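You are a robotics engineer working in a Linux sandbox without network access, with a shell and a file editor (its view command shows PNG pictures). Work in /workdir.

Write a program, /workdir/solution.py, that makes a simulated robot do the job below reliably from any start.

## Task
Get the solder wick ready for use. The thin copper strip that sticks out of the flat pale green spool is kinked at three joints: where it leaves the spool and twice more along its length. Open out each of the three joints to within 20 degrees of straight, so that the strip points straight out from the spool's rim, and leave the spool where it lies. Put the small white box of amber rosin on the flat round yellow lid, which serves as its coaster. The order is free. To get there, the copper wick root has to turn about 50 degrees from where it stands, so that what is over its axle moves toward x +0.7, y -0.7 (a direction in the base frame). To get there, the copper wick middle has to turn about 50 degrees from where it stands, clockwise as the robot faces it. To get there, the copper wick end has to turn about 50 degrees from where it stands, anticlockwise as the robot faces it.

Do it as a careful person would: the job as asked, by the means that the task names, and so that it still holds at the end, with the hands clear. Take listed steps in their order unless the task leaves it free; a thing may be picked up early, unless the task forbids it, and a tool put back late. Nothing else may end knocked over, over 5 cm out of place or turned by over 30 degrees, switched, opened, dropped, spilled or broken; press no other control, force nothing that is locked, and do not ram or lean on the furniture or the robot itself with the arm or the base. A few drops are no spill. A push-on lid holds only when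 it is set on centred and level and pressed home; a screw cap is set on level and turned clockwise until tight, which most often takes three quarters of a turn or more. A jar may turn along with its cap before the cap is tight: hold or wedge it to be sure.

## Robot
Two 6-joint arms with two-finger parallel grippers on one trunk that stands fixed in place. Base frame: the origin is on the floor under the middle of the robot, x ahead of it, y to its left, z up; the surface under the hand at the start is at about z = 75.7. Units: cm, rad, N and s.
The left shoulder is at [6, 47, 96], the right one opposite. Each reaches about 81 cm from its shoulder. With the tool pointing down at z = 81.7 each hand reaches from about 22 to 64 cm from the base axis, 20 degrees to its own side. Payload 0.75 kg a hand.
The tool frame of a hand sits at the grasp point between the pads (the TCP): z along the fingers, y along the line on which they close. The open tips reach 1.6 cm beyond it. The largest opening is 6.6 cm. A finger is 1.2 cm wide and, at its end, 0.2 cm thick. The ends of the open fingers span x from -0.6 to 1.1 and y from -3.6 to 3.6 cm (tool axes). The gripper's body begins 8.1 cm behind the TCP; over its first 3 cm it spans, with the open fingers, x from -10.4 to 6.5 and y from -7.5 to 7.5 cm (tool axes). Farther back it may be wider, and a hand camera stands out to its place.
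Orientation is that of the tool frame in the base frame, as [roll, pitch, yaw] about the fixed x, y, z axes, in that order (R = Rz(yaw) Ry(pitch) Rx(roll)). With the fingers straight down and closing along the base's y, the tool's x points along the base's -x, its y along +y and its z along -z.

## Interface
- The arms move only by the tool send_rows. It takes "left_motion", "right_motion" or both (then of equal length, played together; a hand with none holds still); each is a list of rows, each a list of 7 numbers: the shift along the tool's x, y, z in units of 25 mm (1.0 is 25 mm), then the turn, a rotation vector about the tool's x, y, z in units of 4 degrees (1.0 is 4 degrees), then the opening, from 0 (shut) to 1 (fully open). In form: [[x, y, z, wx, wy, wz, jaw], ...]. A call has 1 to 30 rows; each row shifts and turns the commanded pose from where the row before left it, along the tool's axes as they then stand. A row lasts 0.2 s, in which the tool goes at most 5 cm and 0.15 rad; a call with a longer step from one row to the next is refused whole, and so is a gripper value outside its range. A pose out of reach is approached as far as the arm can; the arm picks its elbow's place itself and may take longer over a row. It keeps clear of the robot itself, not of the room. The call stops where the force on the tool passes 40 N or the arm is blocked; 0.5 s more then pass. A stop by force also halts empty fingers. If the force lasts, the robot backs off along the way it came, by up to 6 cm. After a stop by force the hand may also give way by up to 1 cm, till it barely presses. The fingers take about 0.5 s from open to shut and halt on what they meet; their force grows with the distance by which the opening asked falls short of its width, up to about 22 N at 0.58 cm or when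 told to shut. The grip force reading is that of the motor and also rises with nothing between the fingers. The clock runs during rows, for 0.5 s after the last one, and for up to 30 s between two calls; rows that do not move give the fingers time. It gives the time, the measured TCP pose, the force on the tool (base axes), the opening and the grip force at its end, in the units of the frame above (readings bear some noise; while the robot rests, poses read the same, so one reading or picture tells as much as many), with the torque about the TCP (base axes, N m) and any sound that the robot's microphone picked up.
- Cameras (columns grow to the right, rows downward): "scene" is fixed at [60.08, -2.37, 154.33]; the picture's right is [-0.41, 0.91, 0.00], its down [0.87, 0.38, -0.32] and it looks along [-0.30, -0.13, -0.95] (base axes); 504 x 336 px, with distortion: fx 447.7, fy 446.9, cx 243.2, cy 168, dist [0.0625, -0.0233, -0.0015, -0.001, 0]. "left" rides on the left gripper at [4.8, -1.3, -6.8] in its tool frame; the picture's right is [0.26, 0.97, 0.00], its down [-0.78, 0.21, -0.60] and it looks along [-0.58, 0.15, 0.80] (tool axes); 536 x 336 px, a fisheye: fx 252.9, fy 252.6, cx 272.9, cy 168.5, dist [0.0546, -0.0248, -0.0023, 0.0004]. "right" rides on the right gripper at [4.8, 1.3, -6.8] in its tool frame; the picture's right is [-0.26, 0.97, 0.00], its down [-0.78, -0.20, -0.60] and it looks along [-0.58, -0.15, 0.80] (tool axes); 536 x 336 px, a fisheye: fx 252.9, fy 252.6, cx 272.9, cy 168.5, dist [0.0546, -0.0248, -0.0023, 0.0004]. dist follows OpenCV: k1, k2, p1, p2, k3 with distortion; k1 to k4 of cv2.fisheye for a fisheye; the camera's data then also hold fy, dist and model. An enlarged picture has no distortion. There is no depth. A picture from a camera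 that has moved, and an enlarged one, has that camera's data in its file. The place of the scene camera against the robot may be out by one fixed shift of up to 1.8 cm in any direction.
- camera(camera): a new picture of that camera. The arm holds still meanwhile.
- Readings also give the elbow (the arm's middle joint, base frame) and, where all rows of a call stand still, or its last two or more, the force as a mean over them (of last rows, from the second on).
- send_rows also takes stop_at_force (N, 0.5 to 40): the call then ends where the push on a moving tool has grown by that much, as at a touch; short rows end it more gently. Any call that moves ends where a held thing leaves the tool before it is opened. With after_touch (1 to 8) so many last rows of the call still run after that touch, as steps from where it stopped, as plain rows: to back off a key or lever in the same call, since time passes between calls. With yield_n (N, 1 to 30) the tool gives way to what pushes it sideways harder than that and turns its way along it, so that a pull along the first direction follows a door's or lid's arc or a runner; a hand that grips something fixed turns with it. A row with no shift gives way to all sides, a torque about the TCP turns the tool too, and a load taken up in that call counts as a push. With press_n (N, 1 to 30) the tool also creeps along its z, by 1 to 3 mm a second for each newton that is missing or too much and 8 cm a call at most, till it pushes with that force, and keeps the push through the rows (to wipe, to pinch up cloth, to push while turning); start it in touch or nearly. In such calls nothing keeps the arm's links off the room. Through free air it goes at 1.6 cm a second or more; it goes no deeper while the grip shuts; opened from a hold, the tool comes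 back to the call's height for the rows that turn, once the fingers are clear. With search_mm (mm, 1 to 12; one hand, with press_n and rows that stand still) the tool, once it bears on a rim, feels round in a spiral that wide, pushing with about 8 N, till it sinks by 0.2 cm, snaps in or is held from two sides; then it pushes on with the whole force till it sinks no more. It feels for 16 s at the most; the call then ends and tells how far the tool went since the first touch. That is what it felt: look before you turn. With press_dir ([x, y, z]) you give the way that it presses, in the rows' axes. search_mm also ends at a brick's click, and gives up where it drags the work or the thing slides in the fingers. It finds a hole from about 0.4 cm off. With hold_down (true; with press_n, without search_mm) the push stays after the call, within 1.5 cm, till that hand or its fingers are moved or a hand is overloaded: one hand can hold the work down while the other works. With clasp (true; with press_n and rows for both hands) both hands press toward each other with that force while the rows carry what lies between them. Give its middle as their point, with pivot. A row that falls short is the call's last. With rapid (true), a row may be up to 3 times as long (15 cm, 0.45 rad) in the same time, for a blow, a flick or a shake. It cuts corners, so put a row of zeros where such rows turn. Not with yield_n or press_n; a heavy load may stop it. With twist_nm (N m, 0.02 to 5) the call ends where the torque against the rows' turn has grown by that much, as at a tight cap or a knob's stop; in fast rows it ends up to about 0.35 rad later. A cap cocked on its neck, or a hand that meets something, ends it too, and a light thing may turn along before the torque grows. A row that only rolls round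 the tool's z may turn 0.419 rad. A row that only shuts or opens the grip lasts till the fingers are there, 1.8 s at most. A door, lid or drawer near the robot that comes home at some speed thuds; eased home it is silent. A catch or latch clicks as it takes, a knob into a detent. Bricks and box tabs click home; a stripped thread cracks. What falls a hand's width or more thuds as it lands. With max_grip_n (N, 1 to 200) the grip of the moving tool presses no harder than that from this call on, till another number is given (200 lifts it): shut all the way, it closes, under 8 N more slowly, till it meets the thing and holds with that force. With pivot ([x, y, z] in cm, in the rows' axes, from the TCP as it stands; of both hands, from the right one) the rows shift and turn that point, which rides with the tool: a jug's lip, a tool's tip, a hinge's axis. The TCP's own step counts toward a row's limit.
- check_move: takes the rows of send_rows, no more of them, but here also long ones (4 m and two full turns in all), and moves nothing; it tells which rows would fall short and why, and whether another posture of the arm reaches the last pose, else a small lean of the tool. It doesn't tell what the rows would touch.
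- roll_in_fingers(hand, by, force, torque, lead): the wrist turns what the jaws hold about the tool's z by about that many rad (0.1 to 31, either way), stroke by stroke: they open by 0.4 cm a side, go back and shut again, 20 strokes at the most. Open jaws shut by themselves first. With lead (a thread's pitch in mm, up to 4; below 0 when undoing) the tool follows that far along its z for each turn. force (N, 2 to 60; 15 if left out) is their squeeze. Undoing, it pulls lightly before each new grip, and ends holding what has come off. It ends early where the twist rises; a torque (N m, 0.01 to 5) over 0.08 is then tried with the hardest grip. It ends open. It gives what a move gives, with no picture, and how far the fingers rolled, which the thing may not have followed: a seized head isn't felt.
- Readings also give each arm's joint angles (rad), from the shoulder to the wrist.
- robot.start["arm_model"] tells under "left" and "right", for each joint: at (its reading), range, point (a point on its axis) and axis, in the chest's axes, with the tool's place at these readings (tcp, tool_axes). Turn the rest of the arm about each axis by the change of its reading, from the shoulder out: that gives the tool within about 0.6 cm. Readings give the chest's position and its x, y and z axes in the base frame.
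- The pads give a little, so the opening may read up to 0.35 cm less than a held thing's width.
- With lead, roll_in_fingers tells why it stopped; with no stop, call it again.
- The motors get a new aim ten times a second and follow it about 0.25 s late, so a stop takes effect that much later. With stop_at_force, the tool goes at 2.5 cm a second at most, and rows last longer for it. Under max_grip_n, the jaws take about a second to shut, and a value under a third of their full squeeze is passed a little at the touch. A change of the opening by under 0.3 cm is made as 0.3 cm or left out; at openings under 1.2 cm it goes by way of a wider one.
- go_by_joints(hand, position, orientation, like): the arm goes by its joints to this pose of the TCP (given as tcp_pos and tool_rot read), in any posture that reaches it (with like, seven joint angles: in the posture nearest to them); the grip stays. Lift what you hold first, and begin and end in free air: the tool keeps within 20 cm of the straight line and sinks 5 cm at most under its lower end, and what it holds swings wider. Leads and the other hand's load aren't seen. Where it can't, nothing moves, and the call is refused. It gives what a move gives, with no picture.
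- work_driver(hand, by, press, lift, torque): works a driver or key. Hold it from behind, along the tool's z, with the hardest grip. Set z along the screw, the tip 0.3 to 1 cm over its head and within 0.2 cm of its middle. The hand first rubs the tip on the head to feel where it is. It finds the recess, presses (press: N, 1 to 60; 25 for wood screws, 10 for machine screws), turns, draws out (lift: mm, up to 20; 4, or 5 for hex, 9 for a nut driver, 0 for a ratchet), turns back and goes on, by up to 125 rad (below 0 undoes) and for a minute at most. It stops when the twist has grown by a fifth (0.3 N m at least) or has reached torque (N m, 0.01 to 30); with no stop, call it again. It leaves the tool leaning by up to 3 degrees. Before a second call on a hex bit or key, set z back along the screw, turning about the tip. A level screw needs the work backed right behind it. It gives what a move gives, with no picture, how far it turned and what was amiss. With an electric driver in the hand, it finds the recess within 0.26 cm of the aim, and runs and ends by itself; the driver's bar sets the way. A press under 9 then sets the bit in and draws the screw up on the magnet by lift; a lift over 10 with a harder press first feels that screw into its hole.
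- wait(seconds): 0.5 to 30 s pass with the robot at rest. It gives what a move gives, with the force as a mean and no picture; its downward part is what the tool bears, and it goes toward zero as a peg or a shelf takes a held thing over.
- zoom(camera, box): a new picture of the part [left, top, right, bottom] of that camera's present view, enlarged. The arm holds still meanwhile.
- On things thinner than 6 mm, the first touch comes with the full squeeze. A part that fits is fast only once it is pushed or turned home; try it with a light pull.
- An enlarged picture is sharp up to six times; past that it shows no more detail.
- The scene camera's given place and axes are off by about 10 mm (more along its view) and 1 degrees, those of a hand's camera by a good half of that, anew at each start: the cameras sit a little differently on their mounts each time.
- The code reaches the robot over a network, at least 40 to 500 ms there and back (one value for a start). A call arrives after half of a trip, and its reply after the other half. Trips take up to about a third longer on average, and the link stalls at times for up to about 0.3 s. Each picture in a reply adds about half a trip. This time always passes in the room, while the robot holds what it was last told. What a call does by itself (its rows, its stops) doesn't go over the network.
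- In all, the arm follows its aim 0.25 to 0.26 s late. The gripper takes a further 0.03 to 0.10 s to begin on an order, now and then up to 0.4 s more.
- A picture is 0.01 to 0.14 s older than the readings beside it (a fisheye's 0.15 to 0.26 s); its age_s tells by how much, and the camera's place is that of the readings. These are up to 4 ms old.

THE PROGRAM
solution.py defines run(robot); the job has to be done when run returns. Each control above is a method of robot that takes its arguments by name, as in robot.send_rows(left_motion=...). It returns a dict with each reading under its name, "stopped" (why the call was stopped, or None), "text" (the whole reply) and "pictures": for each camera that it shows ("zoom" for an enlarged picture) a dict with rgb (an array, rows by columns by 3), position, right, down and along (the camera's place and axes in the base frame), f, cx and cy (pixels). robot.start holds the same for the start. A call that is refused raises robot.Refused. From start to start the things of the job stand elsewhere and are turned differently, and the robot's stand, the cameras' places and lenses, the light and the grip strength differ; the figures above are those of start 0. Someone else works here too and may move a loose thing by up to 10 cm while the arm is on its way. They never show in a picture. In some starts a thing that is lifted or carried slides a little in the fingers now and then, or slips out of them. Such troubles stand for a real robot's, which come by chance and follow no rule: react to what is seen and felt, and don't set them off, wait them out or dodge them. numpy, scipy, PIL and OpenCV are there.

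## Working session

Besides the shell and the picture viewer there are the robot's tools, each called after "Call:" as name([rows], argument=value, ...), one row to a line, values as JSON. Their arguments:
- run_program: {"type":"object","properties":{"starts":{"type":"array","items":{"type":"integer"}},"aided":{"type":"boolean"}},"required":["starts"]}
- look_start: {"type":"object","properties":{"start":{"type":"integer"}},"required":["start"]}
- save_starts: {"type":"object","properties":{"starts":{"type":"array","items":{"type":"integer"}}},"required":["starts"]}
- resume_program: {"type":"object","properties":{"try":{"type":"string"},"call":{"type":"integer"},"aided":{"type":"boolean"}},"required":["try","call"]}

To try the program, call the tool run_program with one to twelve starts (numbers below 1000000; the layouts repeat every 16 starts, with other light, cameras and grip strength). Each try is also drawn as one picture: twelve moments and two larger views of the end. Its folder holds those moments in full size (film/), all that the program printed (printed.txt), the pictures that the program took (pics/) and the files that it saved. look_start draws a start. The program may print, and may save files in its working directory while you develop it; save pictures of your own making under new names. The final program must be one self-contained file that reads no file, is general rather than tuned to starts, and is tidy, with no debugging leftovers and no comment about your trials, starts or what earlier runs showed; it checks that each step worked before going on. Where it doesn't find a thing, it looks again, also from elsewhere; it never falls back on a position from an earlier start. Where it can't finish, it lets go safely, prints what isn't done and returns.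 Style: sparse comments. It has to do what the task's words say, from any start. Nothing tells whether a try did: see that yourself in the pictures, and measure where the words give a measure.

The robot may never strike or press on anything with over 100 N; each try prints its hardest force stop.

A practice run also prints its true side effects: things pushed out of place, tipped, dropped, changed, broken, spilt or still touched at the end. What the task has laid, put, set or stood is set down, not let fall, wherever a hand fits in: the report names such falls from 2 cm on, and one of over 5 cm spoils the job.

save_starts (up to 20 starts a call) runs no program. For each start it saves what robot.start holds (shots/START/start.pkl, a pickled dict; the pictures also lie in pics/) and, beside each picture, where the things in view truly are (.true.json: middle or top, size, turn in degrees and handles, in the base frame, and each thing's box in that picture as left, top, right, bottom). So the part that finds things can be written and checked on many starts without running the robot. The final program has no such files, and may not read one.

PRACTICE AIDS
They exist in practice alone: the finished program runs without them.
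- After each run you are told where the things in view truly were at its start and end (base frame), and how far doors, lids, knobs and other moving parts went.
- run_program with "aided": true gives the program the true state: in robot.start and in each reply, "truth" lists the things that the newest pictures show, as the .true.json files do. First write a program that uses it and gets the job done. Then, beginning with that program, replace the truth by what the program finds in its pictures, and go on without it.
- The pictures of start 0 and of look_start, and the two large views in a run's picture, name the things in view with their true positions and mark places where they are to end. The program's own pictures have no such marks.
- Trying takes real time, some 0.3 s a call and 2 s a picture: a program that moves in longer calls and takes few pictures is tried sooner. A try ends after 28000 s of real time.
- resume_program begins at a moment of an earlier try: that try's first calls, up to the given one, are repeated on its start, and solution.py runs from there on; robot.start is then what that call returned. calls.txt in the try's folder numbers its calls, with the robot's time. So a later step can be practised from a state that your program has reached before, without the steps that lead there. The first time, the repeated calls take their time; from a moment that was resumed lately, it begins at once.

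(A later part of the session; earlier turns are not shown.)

View /tmp/m0.png

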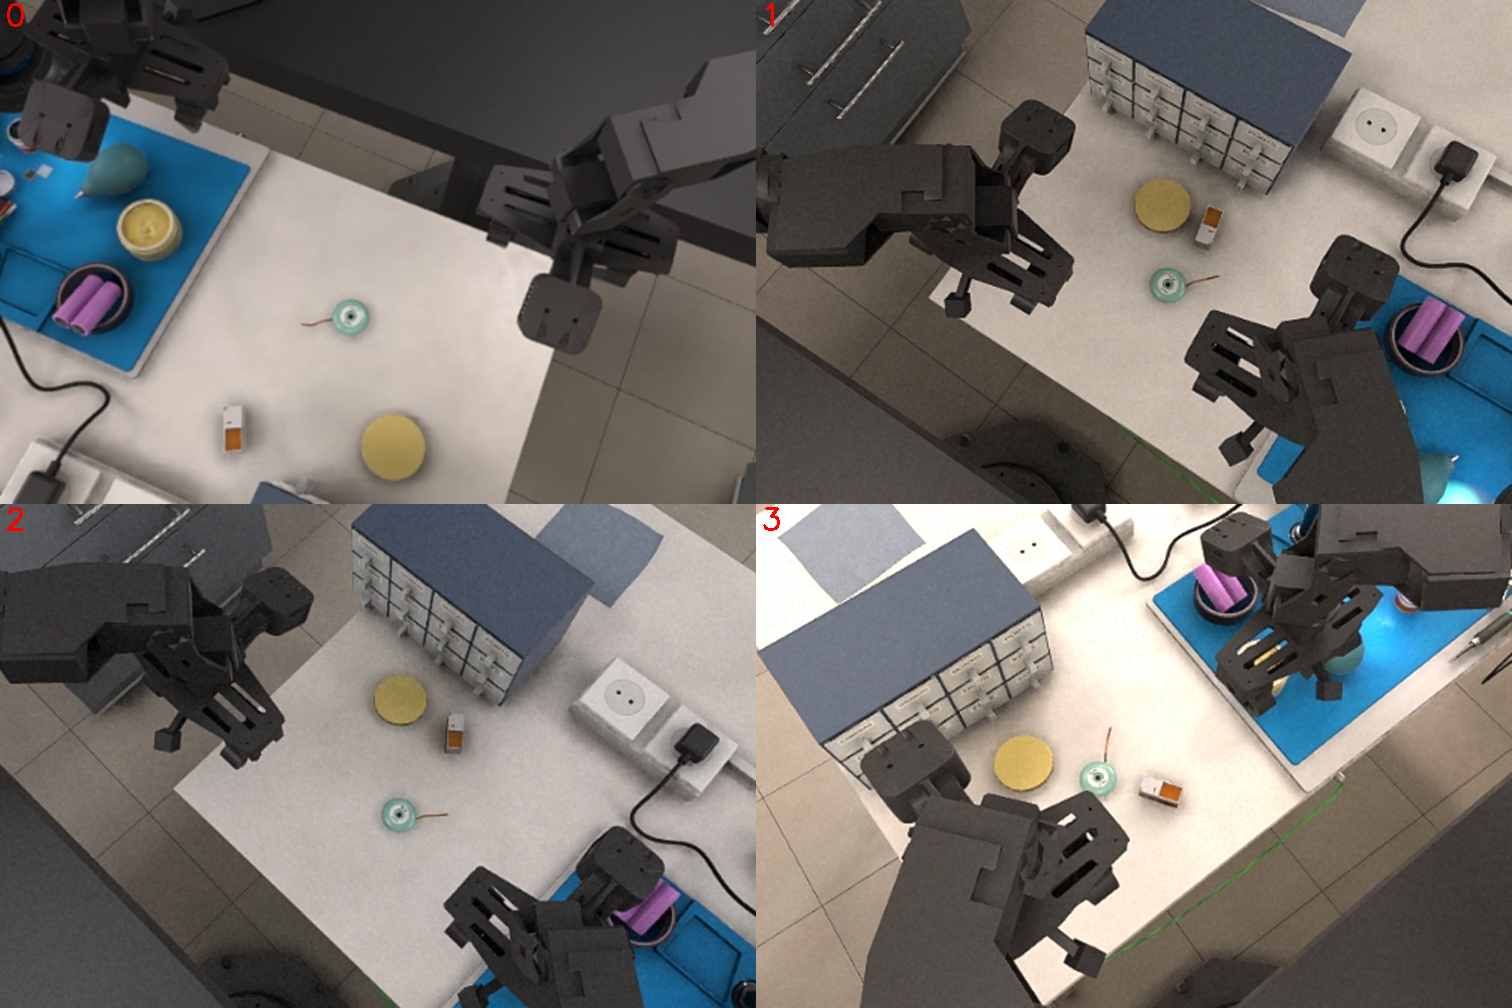

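View /tmp/m1.png

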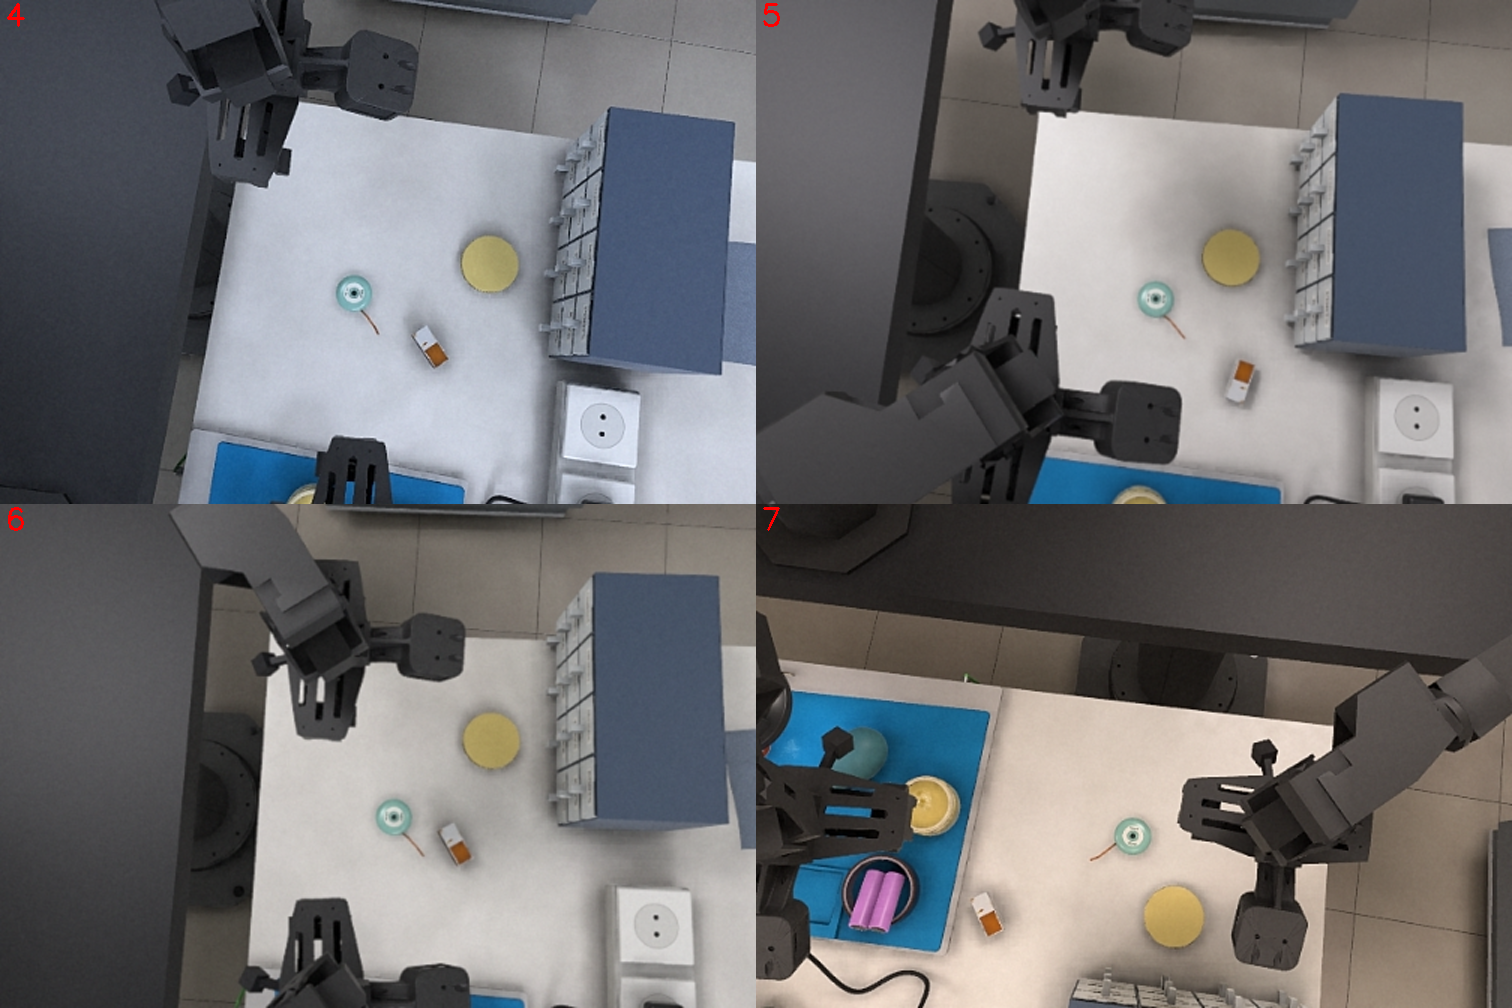

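View /tmp/m2.png

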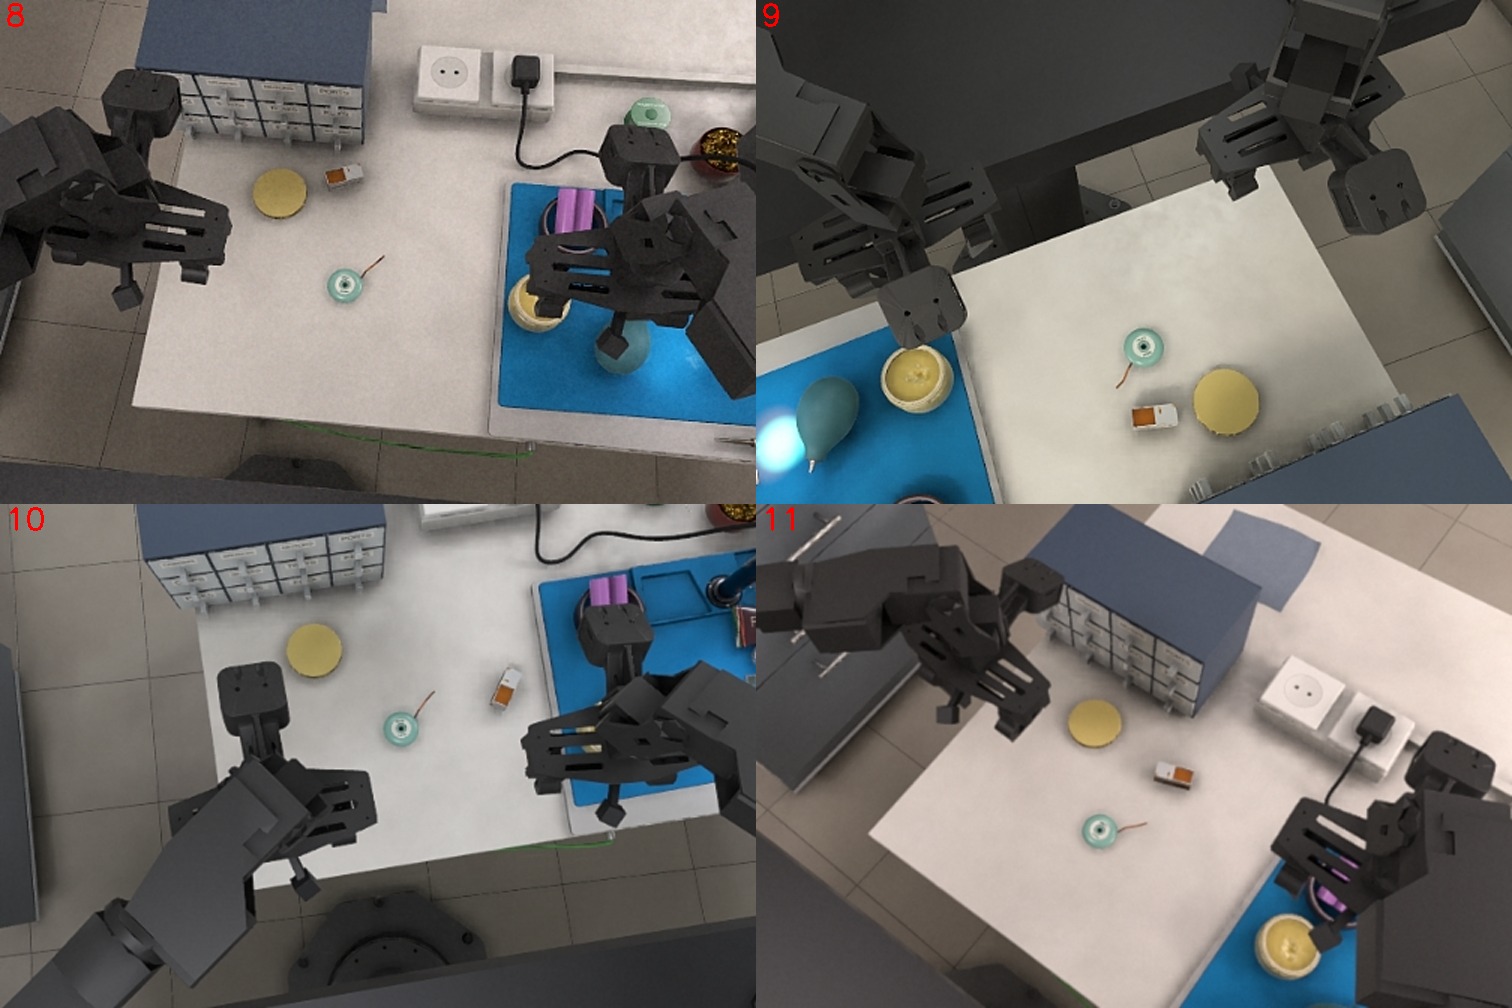

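View /tmp/m3.png

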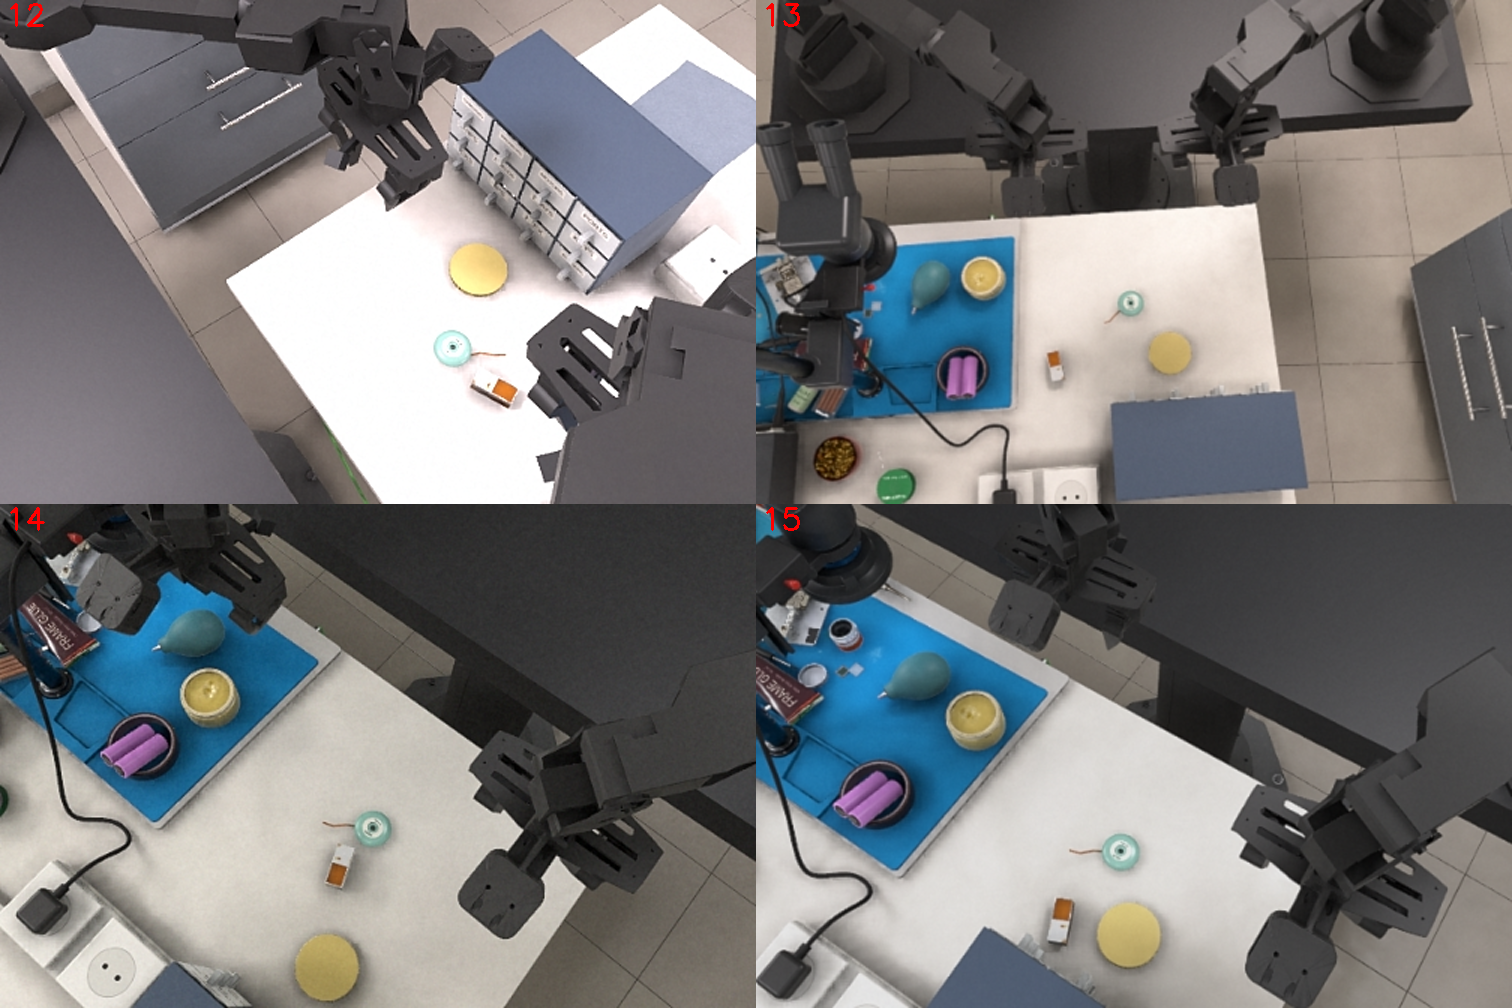

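```bash
mkdir -p /workdir/dev; cd /workdir; cat > dev/lib0.py <<'EOF'
import numpy as np, cv2, pickle
from scipy.spatial.transform import Rotation as Rot
np.set_printoptions(precision=2, suppress=True, linewidth=160)

def pose(r, h):
    return np.array(r[h+'_tcp_pos'], float), Rot.from_euler('xyz', r[h+'_tool_rot']).as_matrix()

def project(p, X):
    d = np.atleast_2d(X) - p['position']
    c = np.stack([d@p['right'], d@p['down'], d@p['along']], 1)
    k = p.get('dist'); m = p.get('model')
    x, y = c[:,0]/c[:,2], c[:,1]/c[:,2]
    if m == 'fisheye':
        r = np.hypot(c[:,0], c[:,1]); th = np.arctan2(r, c[:,2])
        td = th*(1+k[0]*th**2+k[1]*th**4+k[2]*th**6+k[3]*th**8)
        x, y = c[:,0]/r*td, c[:,1]/r*td
    elif m == 'radial':
        r2 = x*x+y*y; s = 1+k[0]*r2+k[1]*r2**2+k[4]*r2**3
        x, y = x*s+2*k[2]*x*y+k[3]*(r2+2*x*x), y*s+k[2]*(r2+2*y*y)+2*k[3]*x*y
    return np.stack([p['f']*x+p['cx'], p.get('fy', p['f'])*y+p['cy']], 1)

def down(yaw, pitch=0., roll=0.):
    R0 = np.diag([-1., 1, -1])
    return Rot.from_euler('z', yaw, degrees=True).as_matrix() @ Rot.from_euler('yx', [pitch, roll], degrees=True).as_matrix() @ R0

class Arm:
    def __init__(s, robot, h):
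        s.robot, s.h = robot, h
        s.p, s.R = pose(robot.start, h); s.jaw = 1.0; s.last = robot.start
    def rows(s, p, R, jaw, step=2.5, astep=0.12):
        rv = Rot.from_matrix(s.R.T@R).as_rotvec()
        n = int(max(1, np.ceil(np.linalg.norm(p-s.p)/step), np.ceil(np.linalg.norm(rv)/astep)))
        out = []; Rk = s.R
        for i in range(n):
            out.append([*(Rk.T@(p-s.p)/n/2.5), *(np.degrees(rv/n)/4), jaw])
            Rk = Rk@Rot.from_rotvec(rv/n).as_matrix()
        return [[float(v) for v in r] for r in out]
    def go(s, p=None, R=None, jaw=None, step=2.5, hold=0, **kw):
        p = s.p if p is None else np.array(p, float); R = s.R if R is None else R
        s.jaw = s.jaw if jaw is None else jaw
        rows = s.rows(p, R, s.jaw, step) + [[0]*6+[s.jaw]]*hold
        for i in range(0, len(rows), 30):
            r = s.robot.send_rows(**{s.h+'_motion': rows[i:i+30]}, **kw)
        s.p, s.R, s.last = p, R, r
        q, Q = pose(r, s.h)
        print(s.h, 't', r['clock'], 'cmd', p, 'err', q-p, 'rot', np.degrees(Rot.from_matrix(Q@R.T).as_rotvec()), 'F', r[s.h+'_contact_force'], 'w', r[s.h+'_grip_width'], r['stopped'])
        return r

def thing(r, name):
    tr = r['truth']
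    if isinstance(tr, dict): tr = tr.get('things', tr)
    for t in tr:
        if t['name'] == name: return t
EOF
cat > dev/e1.py <<'EOF'
def run(robot):
    s = robot.start
    print(s['truth'])
    sp = np.array(thing(s,'solder wick spool')['centre'])
    uv = project(s['pictures']['scene'], sp+[1.5,-1.5,0])[0]
    r = robot.zoom(camera='scene', box=[int(uv[0]-42), int(uv[1]-28), int(uv[0]+42), int(uv[1]+28)])
    print(r['text']); print({k:(v if k!='rgb' else v.shape) for k,v in r['pictures']['zoom'].items()})
    L, R = Arm(robot,'left'), Arm(robot,'right')
    r = L.go([35,20,97], down(0))
    print(r['text'], r['pictures'].keys())
    R.go(sp+[0,-4,15], down(0))
    R.go(); R.go()
    robot.camera(camera='right')
    R.go(sp+[2,-2,7], down(45), jaw=1)
    r = robot.camera(camera='right'); print(r['text'], r.get('truth'))
    robot.camera(camera='scene')
    R.go(jaw=0, hold=4)
    robot.camera(camera='right')
    R.go(sp+[2,-2,4.5], down(45), jaw=0)
    robot.camera(camera='right')
    r = robot.zoom(camera='right', box=[200,50,400,180])
    print(r['text']); print({k:(v if k!='rgb' else v.shape) for k,v in r['pictures']['zoom'].items()})
    R.go(sp+[2,-2,7], down(-45), jaw=0)
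    robot.camera(camera='right')
    robot.camera(camera='left')
    robot.camera(camera='scene')
    R.go(sp+[0,-10,15], down(0), jaw=1)
EOF
cat dev/lib0.py dev/e1.py > solution.py
```

```text
(no output)
```

Call:
run_program(starts=[0], aided=true)

```text
start 0: the program ran to its end; ended at 20 s after 19 calls; force stops 0; side effects: none; picture: runs/002_start0/film.png
truly, at the start (base frame, cm): rosin box middle [59.2, -17.9, 76.1], turned 27.0 degrees; flux tub lid middle [54.0, -0.6, 75.4], turned -90.0 degrees; ring light switch middle [42.9, -46.2, 102.3], turned to 44.0 degrees (shut 0.0, open 44.0); microscope head middle [36.2, -50.0, 104.8], slid to -0.0 (shut -2.0, open 2.0); zoom knob middle [32.2, -52.3, 99.7], turned to 0.0 degrees (shut 0.0, open 270.0); flux paste tub middle [42.0, -37.5, 77.8], turned 105.0 degrees; dust blower middle [36.8, -44.7, 78.8]; solder wick spool middle [42.0, -11.0, 75.4], turned -90.0 degrees; microscope cord middle [58.3, -41.9, 85.1]; battery cell pack middle [53.0, -39.3, 78.2], turned -90.0 degrees; heat tape roll middle [51.9, -39.5, 77.0], turned -90.0 degrees; grey chip middle [39.6, -54.2, 76.1], turned -94.0 degrees; green chip middle [40.8, -55.6, 76.1], turned -94.0 degrees; solder paste jar middle [36.6, -58.0, 77.5], turned 10.0 degrees; speakers drawer middle [68.3, 5.7, 86.1], slid to 0.0 (shut 0.0, open 9.5); motors drawer middle [68.3, -1.0, 86.1], slid to 0.0 (shut 0.0, open 9.5)
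truly, at the end (base frame, cm): copper wick root middle [43.5, -13.3, 75.9], turned to 49.9 degrees (shut -60.0, open 60.0); copper wick middle middle [44.4, -14.2, 76.5], turned to -50.0 degrees (shut -60.0, open 60.0); copper wick end middle [45.3, -15.2, 77.2], turned to 50.0 degrees (shut -60.0, open 60.0); rosin box middle [59.2, -17.9, 76.1], turned 27.0 degrees; flux tub lid middle [54.0, -0.6, 75.4], turned -90.0 degrees; solder wick spool middle [42.0, -11.0, 75.4], turned -90.0 degrees; flux paste tub middle [42.0, -37.5, 77.8], turned 105.0 degrees; battery cell pack middle [53.0, -39.3, 78.2], turned -90.0 degrees; heat tape roll middle [51.9, -39.5, 77.0], turned -90.0 degrees; dust blower middle [36.8, -44.7, 78.8]; microscope cord middle [58.3, -41.9, 85.1]; ring light switch middle [42.9, -46.2, 102.3], turned to 44.0 degrees (shut 0.0, open 44.0); ports drawer middle [68.3, -7.7, 86.1], slid to 0.0 (shut 0.0, open 9.5); keys drawer middle [68.3, -7.7, 81.4], slid to 0.0 (shut 0.0, open 9.5); suckers drawer middle [68.3, -7.7, 76.7], slid to 0.0 (shut 0.0, open 9.5); motors drawer middle [68.3, -1.0, 86.1], slid to 0.0 (shut 0.0, open 9.5)
truly, parts that move: ring light switch turns from 0 (shut) to 44 (open) degrees: 44 at the start, 44 to 44 on the way, 44 at the end; microscope head slides from -20 (shut) to 20 (open) mm: -0 at the start, -0 to -0 on the way, -0 at the end; zoom knob turns from 0 (shut) to 270 (open) degrees: 0 at the start, 0 to 0 on the way, 0 at the end; speakers drawer slides from 0 (shut) to 95 (open) mm: 0 at the start, 0 to 0 on the way, 0 at the end; motors drawer slides from 0 (shut) to 95 (open) mm: 0 at the start, 0 to 0 on the way, 0 at the end; copper wick root turns from -60 (shut) to 60 (open) degrees: 49.9 at the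 start, 49.9 to 49.9 on the way, 49.9 at the end; copper wick middle turns from -60 (shut) to 60 (open) degrees: -50 at the start, -50 to -50 on the way, -50 at the end; copper wick end turns from -60 (shut) to 60 (open) degrees: 50 at the start, 50 to 50 on the way, 50 at the end
ilt': 0, 'foot_top_z': [75.0, 75.9]}, {'name': 'solder wick spool', 'centre': [42.0, -11.0, 75.4], 'size': [4.6, 4.4, 0.8], 'yaw': -90.0, 'tilt': 0, 'foot_top_z': [75.0, 75.8]}, {'name': 'keys drawer', 'centre': [68.3, -7.7, 81.4], 'handles': [[61.3, -7.7, 81.4]], 'moves': 'slides', 'axis': [-1.0, 0.0, 0.0], 'now': 0.0, 'shut_open': [0.0, 9.5]}, {'name': 'flux paste tub', 'centre': [42.0, -37.5, 77.8], 'size': [6.9, 6.9, 3.6], 'yaw': 105.0, 'tilt': 0, 'foot_top_z': [76.0, 79.6]}, {'name': 'ports drawer', 'centre': [68.3, -7.7, 86.1], 'handles': [[61.3, -7.7, 86.1]], 'moves': 'slides', 'axis': [-1.0, 0.0, 0.0], 'now': 0.0, 'shut_open': [0.0, 9.5]}, {'name': 'suckers drawer', 'centre': [68.3, -7.7, 76.7], 'handles': [[61.3, -7.7, 76.7]], 'moves': 'slides', 'axis': [-1.0, 0.0, 0.0], 'now': 0.0, 'shut_open': [0.0, 9.5]}, {'name': 'trays drawer', 'centre': [68.3, -1.0, 81.4], 'handles': [[61.3, -1.0, 81.4]], 'moves': 'slides', 'axis': [-1.0, 0.0, 0.0], 'now': 0.0, 'shut_open': [0.0, 9.5]}, {'name': 'motors drawer', 'centre': [68.3, -1.0, 86.1], 'handles': [[61.3, -1.0, 86.1]], 'moves': 'slides', 'axis': [-1.0, 0.0, 0.0], 'now': 0.0, 'shut_open': [0.0, 9.5]}, {'name': 'flex drawer', 'centre': [68.3, -1.0, 76.7], 'handles': [[61.3, -1.0, 76.7]], 'moves': 'slides', 'axis': [-1.0, 0.0, 0.0], 'now': 0.0, 'shut_open': [0.0, 9.5]}, {'name': 'battery cell pack', 'centre': [53.0, -39.3, 78.2], 'size': [4.4, 2.2, 6.5], 'yaw': -90.0, 'tilt': 68, 'foot_top_z': [76.0, 80.5]}, {'name': 'heat tape roll', 'centre':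 [51.9, -39.5, 77.0], 'size': [8.4, 8.4, 2.0], 'yaw': -90.0, 'tilt': 0, 'foot_top_z': [76.0, 78.0]}, {'name': 'parts cabinet', 'centre': [69.2, 2.4, 82.2], 'size': [27.0, 13.3, 14.5], 'yaw': -90.0, 'tilt': 0, 'foot_top_z': [75.0, 89.5]}]
right t 11.5 cmd [ 44.  -13.   82.4] err [ 0.03 -0.1   0.25] rot [-0.23 -0.23 -0.1 ] F [-12.9, -11.5, 1.7] w 0.0 None
right t 12.7 cmd [ 44.  -13.   79.9] err [0.22 0.12 0.75] rot [-0.02 -0.43  0.01] F [2.8, 1.9, 5.2] w 0.0 None
2.35 times; it has an f, cx and cy of its own
{'position': array([ 39.96, -15.29,  87.41]), 'right': array([-0.5 ,  0.86, -0.01]), 'down': array([0.69, 0.4 , 0.6 ]), 'along': array([ 0.52,  0.3 , -0.8 ]), 'f': 595.3, 'cx': 188.0, 'cy': 415.6, 'age_s': 0.226, 'rgb': (536, 536, 3)}
right t 16.8 cmd [ 44.  -13.   82.4] err [-0.36 -0.42 -1.69] rot [-1.57  1.39  0.62] F [4.4, 3.7, -7.5] w 0.0 None
right t 19.8 cmd [ 42.  -21.   90.4] err [ 0.01  0.17 -1.21] rot [-1.01  0.92  0.04] F [13.9, 10.3, -3.5] w 6.55 None
```

```bash
cd /workdir/runs/002_start0; ls . pics film; cat calls.txt; cut -c1-400 printed.txt | head -120
```

```text
.:
calls.txt
film
film.png
pics
printed.txt
solution.py

film:
00_0s.png
01_0s.png
02_5s.png
03_5s.png
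04_9s.png
05_9s.png
06_17s.png
07_17s.png
08_18s.png
09_18s.png
10_20s.png
11_20s.png

pics:
000_left.json
000_left.png
000_right.json
000_right.png
000_scene.json
000_scene.png
001_zoom.json
001_zoom.png
007_right.json
007_right.png
009_right.json
009_right.png
010_scene.json
010_scene.png
012_right.json
012_right.png
014_right.json
014_right.png
015_zoom.json
015_zoom.png
018_right.json
018_right.png
019_left.json
019_left.png
020_scene.json
020_scene.png
1 0.1 s zoom
2 2.1 s send_rows
3 4.6 s send_rows
4 5.4 s send_rows
5 6.5 s send_rows
6 6.6 s camera
7 8.8 s send_rows
8 9.0 s camera
9 9.3 s camera
10 11.5 s send_rows
11 11.7 s camera
12 12.7 s send_rows
13 13.0 s camera
14 13.2 s zoom
15 16.8 s send_rows
16 17.0 s camera
17 17.3 s camera
18 17.6 s camera
19 19.8 s send_rows
[{'name': 'rosin box', 'centre': [59.2, -17.9, 76.1], 'size': [4.8, 2.0, 2.2], 'yaw': 27.0, 'tilt': 0, 'foot_top_z': [75.0, 77.2]}, {'name': 'flux tub lid', 'centre': [54.0, -0.6, 75.4], 'size': [7.1, 7.1, 0.9], 'yaw': -90.0, 'tilt': 0, 'foot_top_z': [75.0, 75.9]}, {'name': 'ring light switch', 'centre': [42.9, -46.2, 102.3], 'handles': [[42.9, -45.8, 102.4]], 'moves': 'turns', 'axis': [1.0, 0.0, 
5.93 times; it has an f, cx and cy of its own
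{'position': array([ 60.08,  -2.37, 154.33]), 'right': array([-0.41,  0.91,  0.  ]), 'down': array([ 0.87,  0.38, -0.32]), 'along': array([-0.3 , -0.13, -0.95]), 'f': 2653.5, 'cx': 336.0, 'cy': -71.6, 'age_s': 0.034, 'rgb': (332, 504, 3)}
left t 2.1 cmd [35. 20. 97.] err [-0.07 -0.32 -0.5 ] rot [0.38 0.92 0.09] F [12.4, -12.2, 2.3] w 6.61 None
clock: 2.1
left_tcp_pos: [34.93, 19.68, 96.5]
left_tool_rot: [3.135, -0.016, -3.14]
left_contact_force: [12.4, -12.2, 2.3]
left_torque: [0.25, 0.33, 0.06]
left_grip_width: 6.61
left_gripper_force: 0.1
left_joint angles: [0.754, 0.18, 0.0, 1.662, 0.005, 1.318, 0.754]
left_elbow: [14.18, 39.3, 124.51]
right_tcp_pos: [36.42, -32.23, 100.54]
right_tool_rot: [-3.14, -0.007, -3.14]
right_contact_force: [2.9, 0.6, 1.6]
right_torque: [-0.08, 0.19, -0.02]
right_grip_width: 6.61
right_gripper_force: 0.0
right_joint angles: [0.452, -0.047, 0.0, 1.81, 0.002, 1.388, 0.45]
right_elbow: [10.1, -45.02, 126.29]
left joints allow a turn about the tool's z of: [3.665, -2.269]
chest position: [0.01, 0.0, 96.01]
chest axes: [[1.0, 0.0, 0.0], [0.0, 1.0, 0.0], [0.0, 0.0, 1.0]] dict_keys([])
right t 4.6 cmd [ 42.  -15.   90.4] err [-0.05 -0.13  0.28] rot [-0.21  0.29 -0.02] F [-12.8, -11.9, -1.4] w 6.61 None
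right t 5.4 cmd [ 42.  -15.   90.4] err [ 0.   -0.09  0.21] rot [-0.21  0.29 -0.02] F [-12.6, -12.0, -1.5] w 6.61 None
right t 6.5 cmd [ 42.  -15.   90.4] err [ 0.01 -0.07  0.22] rot [-0.21  0.17 -0.02] F [-10.9, -11.3, -0.8] w 6.61 None
right t 8.8 cmd [ 44.  -13.   82.4] err [-0.19 -0.22  0.27] rot [-0.47  0.34 -0.1 ] F [-13.3, -11.1, 2.9] w 6.61 None
taken [{'name': 'copper wick root', 'centre': [43.5, -13.3, 75.9], 'moves': 'turns', 'axis': [-0.67, -0.74, 0.0], 'pivot': [43.1, -12.9, 75.3], 'now': 49.9, 'shut_open': [-60.0, 60.0]}, {'name': 'copper wick middle', 'centre': [44.4, -14.2, 76.5], 'moves': 'turns', 'axis': [-0.72, -0.69, -0.08], 'pivot': [43.9, -13.6, 76.5], 'now': -50.0, 'shut_open': [-60.0, 60.0]}, {'name': 'copper wick end', 'c
right t 11.5 cmd [ 44.  -13.   82.4] err [ 0.03 -0.1   0.25] rot [-0.23 -0.23 -0.1 ] F [-12.9, -11.5, 1.7] w 0.0 None
right t 12.7 cmd [ 44.  -13.   79.9] err [0.22 0.12 0.75] rot [-0.02 -0.43  0.01] F [2.8, 1.9, 5.2] w 0.0 None
2.35 times; it has an f, cx and cy of its own
{'position': array([ 39.96, -15.29,  87.41]), 'right': array([-0.5 ,  0.86, -0.01]), 'down': array([0.69, 0.4 , 0.6 ]), 'along': array([ 0.52,  0.3 , -0.8 ]), 'f': 595.3, 'cx': 188.0, 'cy': 415.6, 'age_s': 0.226, 'rgb': (536, 536, 3)}
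right t 16.8 cmd [ 44.  -13.   82.4] err [-0.36 -0.42 -1.69] rot [-1.57  1.39  0.62] F [4.4, 3.7, -7.5] w 0.0 None
right t 19.8 cmd [ 42.  -21.   90.4] err [ 0.01  0.17 -1.21] rot [-1.01  0.92  0.04] F [13.9, 10.3, -3.5] w 6.55 None
```

View /workdir/runs/002_start0/film.png

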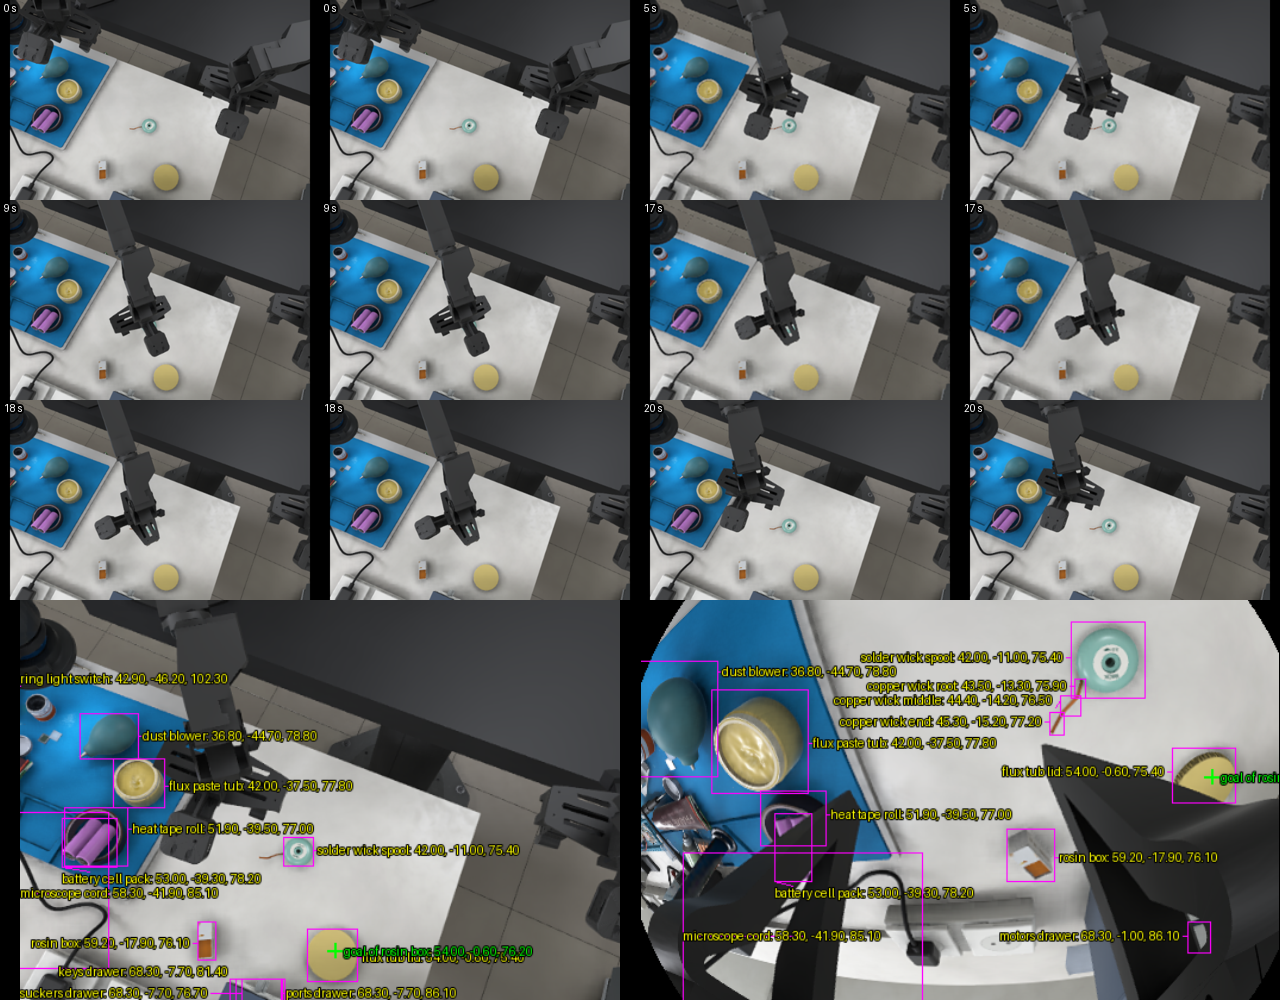

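```bash
cd /workdir; cat > dev/mont.py <<'EOF'
import sys, cv2, numpy as np
# mont.py out cols scale files...
out, cols, sc = sys.argv[1], int(sys.argv[2]), float(sys.argv[3])
ims=[]
for f in sys.argv[4:]:
    im=cv2.imread(f)
    if im is None: continue
    im=cv2.resize(im,None,fx=sc,fy=sc,interpolation=cv2.INTER_AREA if sc<1 else cv2.INTER_CUBIC)
    p=f.split('/'); lab=(p[-3].split('_')[-1]+' ' if len(p)>2 else '')+p[-1][:-4]
    cv2.putText(im,lab,(3,14),0,0.5,(0,0,255),1); ims.append(im)
H=max(i.shape[0] for i in ims); W=max(i.shape[1] for i in ims)
rows=(len(ims)+cols-1)//cols
M=np.zeros((rows*H,cols*W,3),np.uint8)
for k,i in enumerate(ims): M[k//cols*H:k//cols*H+i.shape[0],k%cols*W:k%cols*W+i.shape[1]]=i
cv2.imwrite(out,M)
EOF
cd runs/002_start0/pics; python3 /workdir/dev/mont.py /tmp/a.png 3 1 001_zoom.png 007_right.png 009_right.png 012_right.png 014_right.png 018_right.png 019_left.png 020_scene.png
```

```text
(no output)
```

View /tmp/a.png

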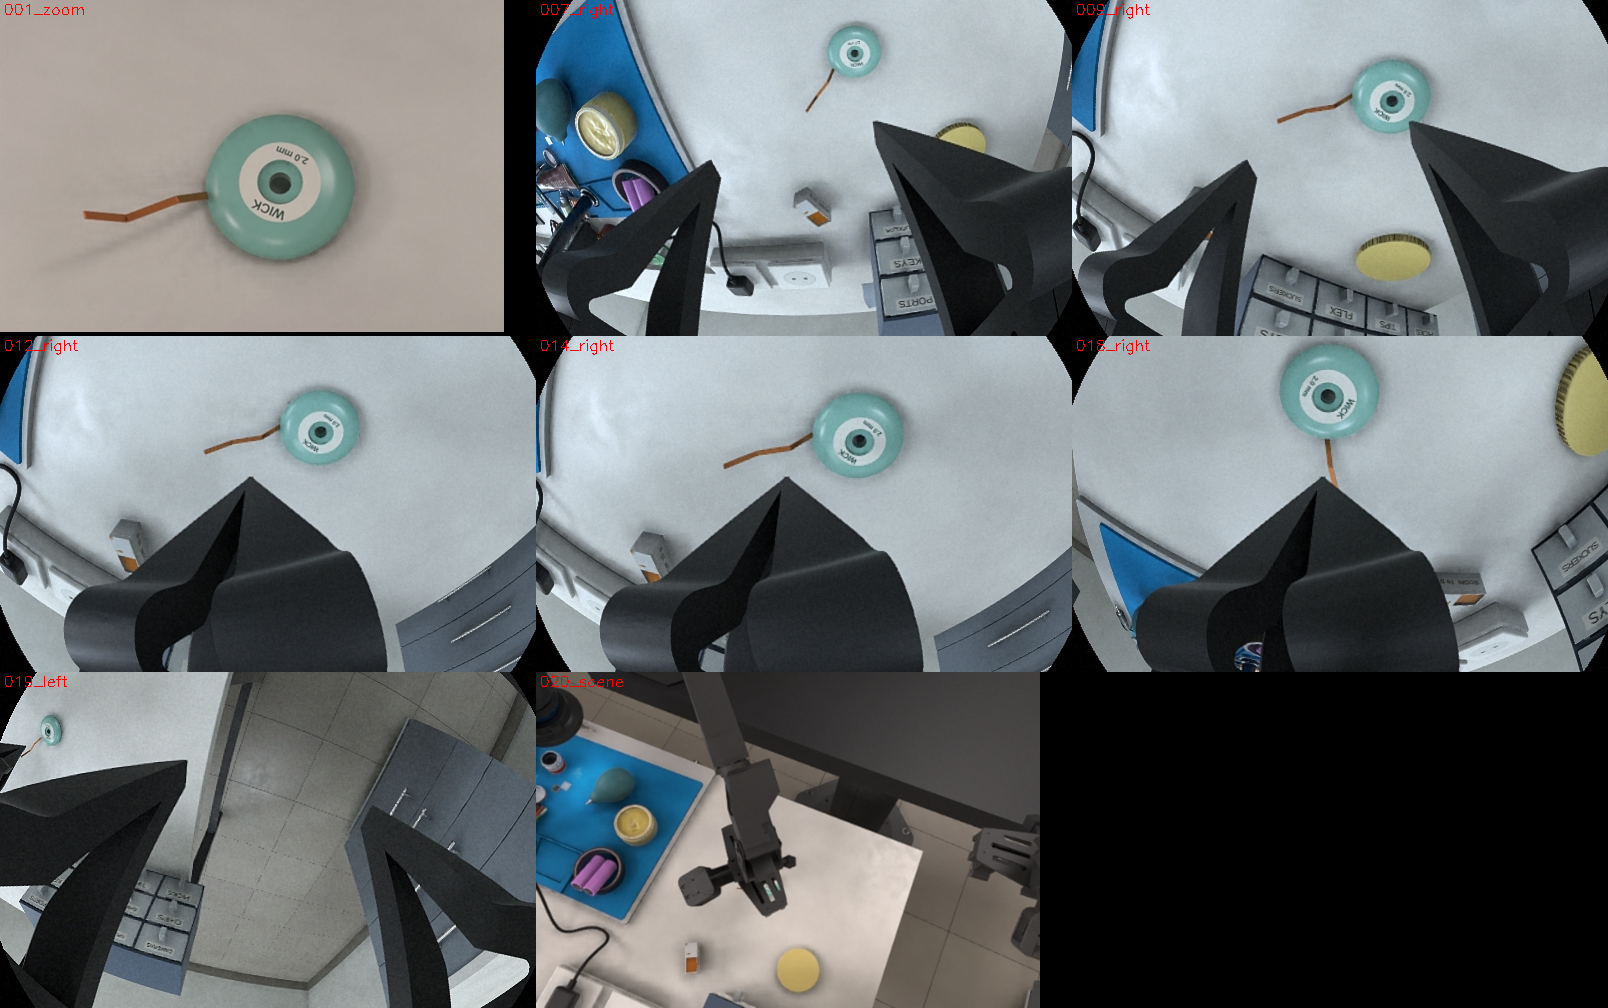

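View /workdir/runs/002_start0/pics/015_zoom.png

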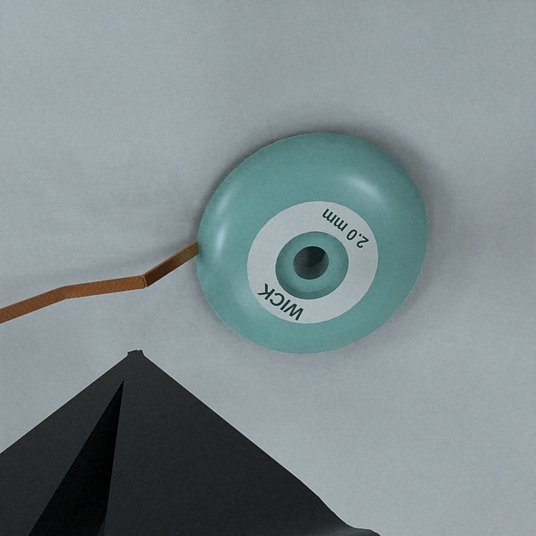

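```bash
cd /workdir; cat > dev/e2.py <<'EOF'
def run(robot):
    s = robot.start
    sc = s['pictures']['scene']
    L, R = Arm(robot,'left'), Arm(robot,'right')
    L.go([35,30,97], down(0))
    def shot(half=30):
        q,Q = pose(R.last,'right')
        uv = project(sc, q-Q[:,2]*1.5)[0]
        robot.zoom(camera='scene', box=[int(uv[0]-half*1.5), int(uv[1]-half), int(uv[0]+half*1.5), int(uv[1]+half)])
    R.go([42,-20,105], down(0))
    # fingers pointing ahead
    R0 = down(30, -80)
    R.go([52,-10,108], R0, jaw=0); shot(45); shot(28)
    R.go(jaw=0.5, hold=3); shot(45)
    R.go(R=R0@Rot.from_euler('z',90,degrees=True).as_matrix(), jaw=0); shot(45); shot(28)
    R.go(R=R0@Rot.from_euler('z',45,degrees=True).as_matrix(), jaw=1); shot(45)
    robot.camera(camera='scene')
    for j in (1, .6, .3, 0):
        R.go(jaw=j, hold=4)
        robot.camera(camera='right')
    robot.zoom(camera='right', box=[210,110,300,200])
EOF
cat dev/lib0.py dev/e2.py > solution.py
```

```text
(no output)
```

Call:
run_program(starts=[0], aided=true)

```text
start 0: the program ran to its end; ended at 25 s after 22 calls; force stops 0; side effects: none; picture: runs/003_start0/film.png
truly, at the start (base frame, cm): rosin box middle [59.2, -17.9, 76.1], turned 27.0 degrees; flux tub lid middle [54.0, -0.6, 75.4], turned -90.0 degrees; ring light switch middle [42.9, -46.2, 102.3], turned to 44.0 degrees (shut 0.0, open 44.0); microscope head middle [36.2, -50.0, 104.8], slid to -0.0 (shut -2.0, open 2.0); zoom knob middle [32.2, -52.3, 99.7], turned to 0.0 degrees (shut 0.0, open 270.0); flux paste tub middle [42.0, -37.5, 77.8], turned 105.0 degrees; dust blower middle [36.8, -44.7, 78.8]; solder wick spool middle [42.0, -11.0, 75.4], turned -90.0 degrees; microscope cord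 middle [58.3, -41.9, 85.1]; battery cell pack middle [53.0, -39.3, 78.2], turned -90.0 degrees; heat tape roll middle [51.9, -39.5, 77.0], turned -90.0 degrees; grey chip middle [39.6, -54.2, 76.1], turned -94.0 degrees; green chip middle [40.8, -55.6, 76.1], turned -94.0 degrees; solder paste jar middle [36.6, -58.0, 77.5], turned 10.0 degrees; speakers drawer middle [68.3, 5.7, 86.1], slid to 0.0 (shut 0.0, open 9.5); motors drawer middle [68.3, -1.0, 86.1], slid to 0.0 (shut 0.0, open 9.5)
truly, at the end (base frame, cm): rosin box middle [59.2, -17.9, 76.1], turned 27.0 degrees; flux tub lid middle [54.0, -0.6, 75.4], turned -90.0 degrees; ports drawer middle [68.3, -7.7, 86.1], slid to 0.0 (shut 0.0, open 9.5); motors drawer middle [68.3, -1.0, 86.1], slid to 0.0 (shut 0.0, open 9.5); speakers drawer middle [68.3, 5.7, 86.1], slid to 0.0 (shut 0.0, open 9.5); spare speaker middle [67.9, 5.7, 85.2], turned -80.0 degrees; keys drawer middle [68.3, -7.7, 81.4], slid to 0.0 (shut 0.0, open 9.5); trays drawer middle [68.3, -1.0, 81.4], slid to 0.0 (shut 0.0, open 9.5); parts cabinet middle [69.2, 2.4, 82.2], turned -90.0 degrees; solder wick spool middle [42.0, -11.0, 75.4], turned -90.0 degrees; shields drawer middle [68.3, 5.7, 81.4], slid to 0.0 (shut 0.0, open 9.5); cameras drawer middle [68.3, 12.4, 86.1], slid to 0.0 (shut 0.0, open 9.5); suckers drawer middle [68.3, -7.7, 76.7], slid to 0.0 (shut 0.0, open 9.5); flex drawer middle [68.3, -1.0, 76.7], slid to 0.0 (shut 0.0, open 9.5); chips drawer middle [68.3, 12.4, 81.4], slid to 0.0 (shut 0.0, open 9.5); tips drawer middle [68.3, 5.7, 76.7], slid to 0.0 (shut 0.0, open 9.5)
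truly, parts that move: ring light switch turns from 0 (shut) to 44 (open) degrees: 44 at the start, 44 to 44 on the way, 44 at the end; microscope head slides from -20 (shut) to 20 (open) mm: -0 at the start, -0 to -0 on the way, -0 at the end; zoom knob turns from 0 (shut) to 270 (open) degrees: 0 at the start, 0 to 0 on the way, 0 at the end; speakers drawer slides from 0 (shut) to 95 (open) mm: 0 at the start, 0 to 0 on the way, 0 at the end; motors drawer slides from 0 (shut) to 95 (open) mm: 0 at the start, 0 to 0 on the way, 0 at the end; ports drawer slides from 0 (shut) to 95 (open) mm: 0 at the start, 0 to 0 on the way, 0 at the end; keys drawer slides from 0 (shut) to 95 (open) mm: 0 at the start, 0 to 0 on the way, 0 at the end; cameras drawer slides from 0 (shut) to 95 (open) mm: 0 at the start, 0 to 0 on the way, 0 at the end
left t 2.6 cmd [35. 30. 97.] err [ 0.01 -0.22 -0.37] rot [0.32 0.92 0.03] F [13.0, -8.1, 2.3] w 6.61 None
right t 4.5 cmd [ 42. -20. 105.] err [-0.24 -0.23  0.21] rot [ 0.09 -0.11 -0.09] F [-14.0, -12.3, -8.2] w 6.61 None
right t 7.9 cmd [ 52. -10. 108.] err [-0.23  0.11  0.59] rot [0.81 0.18 0.14] F [1.0, -0.2, 5.2] w 0.0 None
right t 10.1 cmd [ 52. -10. 108.] err [-0.13  0.07  0.38] rot [ 0.17 -0.15  0.26] F [-4.0, -4.1, 2.5] w 3.3 None
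right t 12.4 cmd [ 52. -10. 108.] err [-0.09 -0.11  0.15] rot [-44.8  -24.95   8.85] F [-9.6, -9.1, -0.7] w 0.0 None
right t 15.1 cmd [ 52. -10. 108.] err [-0.14  0.    0.24] rot [-44.02 -24.74   8.75] F [-7.4, -7.3, 2.1] w 6.58 None
right t 17.4 cmd [ 52. -10. 108.] err [-0.13  0.03  0.27] rot [-44.08 -24.86   8.79] F [-6.3, -5.6, 3.1] w 6.58 None
right t 19.6 cmd [ 52. -10. 108.] err [-0.14  0.08  0.28] rot [-44.15 -25.03   8.82] F [-1.8, -2.8, 2.5] w 3.98 None
right t 21.8 cmd [ 52. -10. 108.] err [-0.14  0.09  0.26] rot [-44.29 -25.05   8.85] F [-3.1, -3.7, 2.0] w 1.99 None
right t 23.9 cmd [ 52. -10. 108.] err [-0.14  0.1   0.25] rot [-44.31 -25.11   8.9 ] F [-2.9, -3.8, 1.5] w 0.0 None
```

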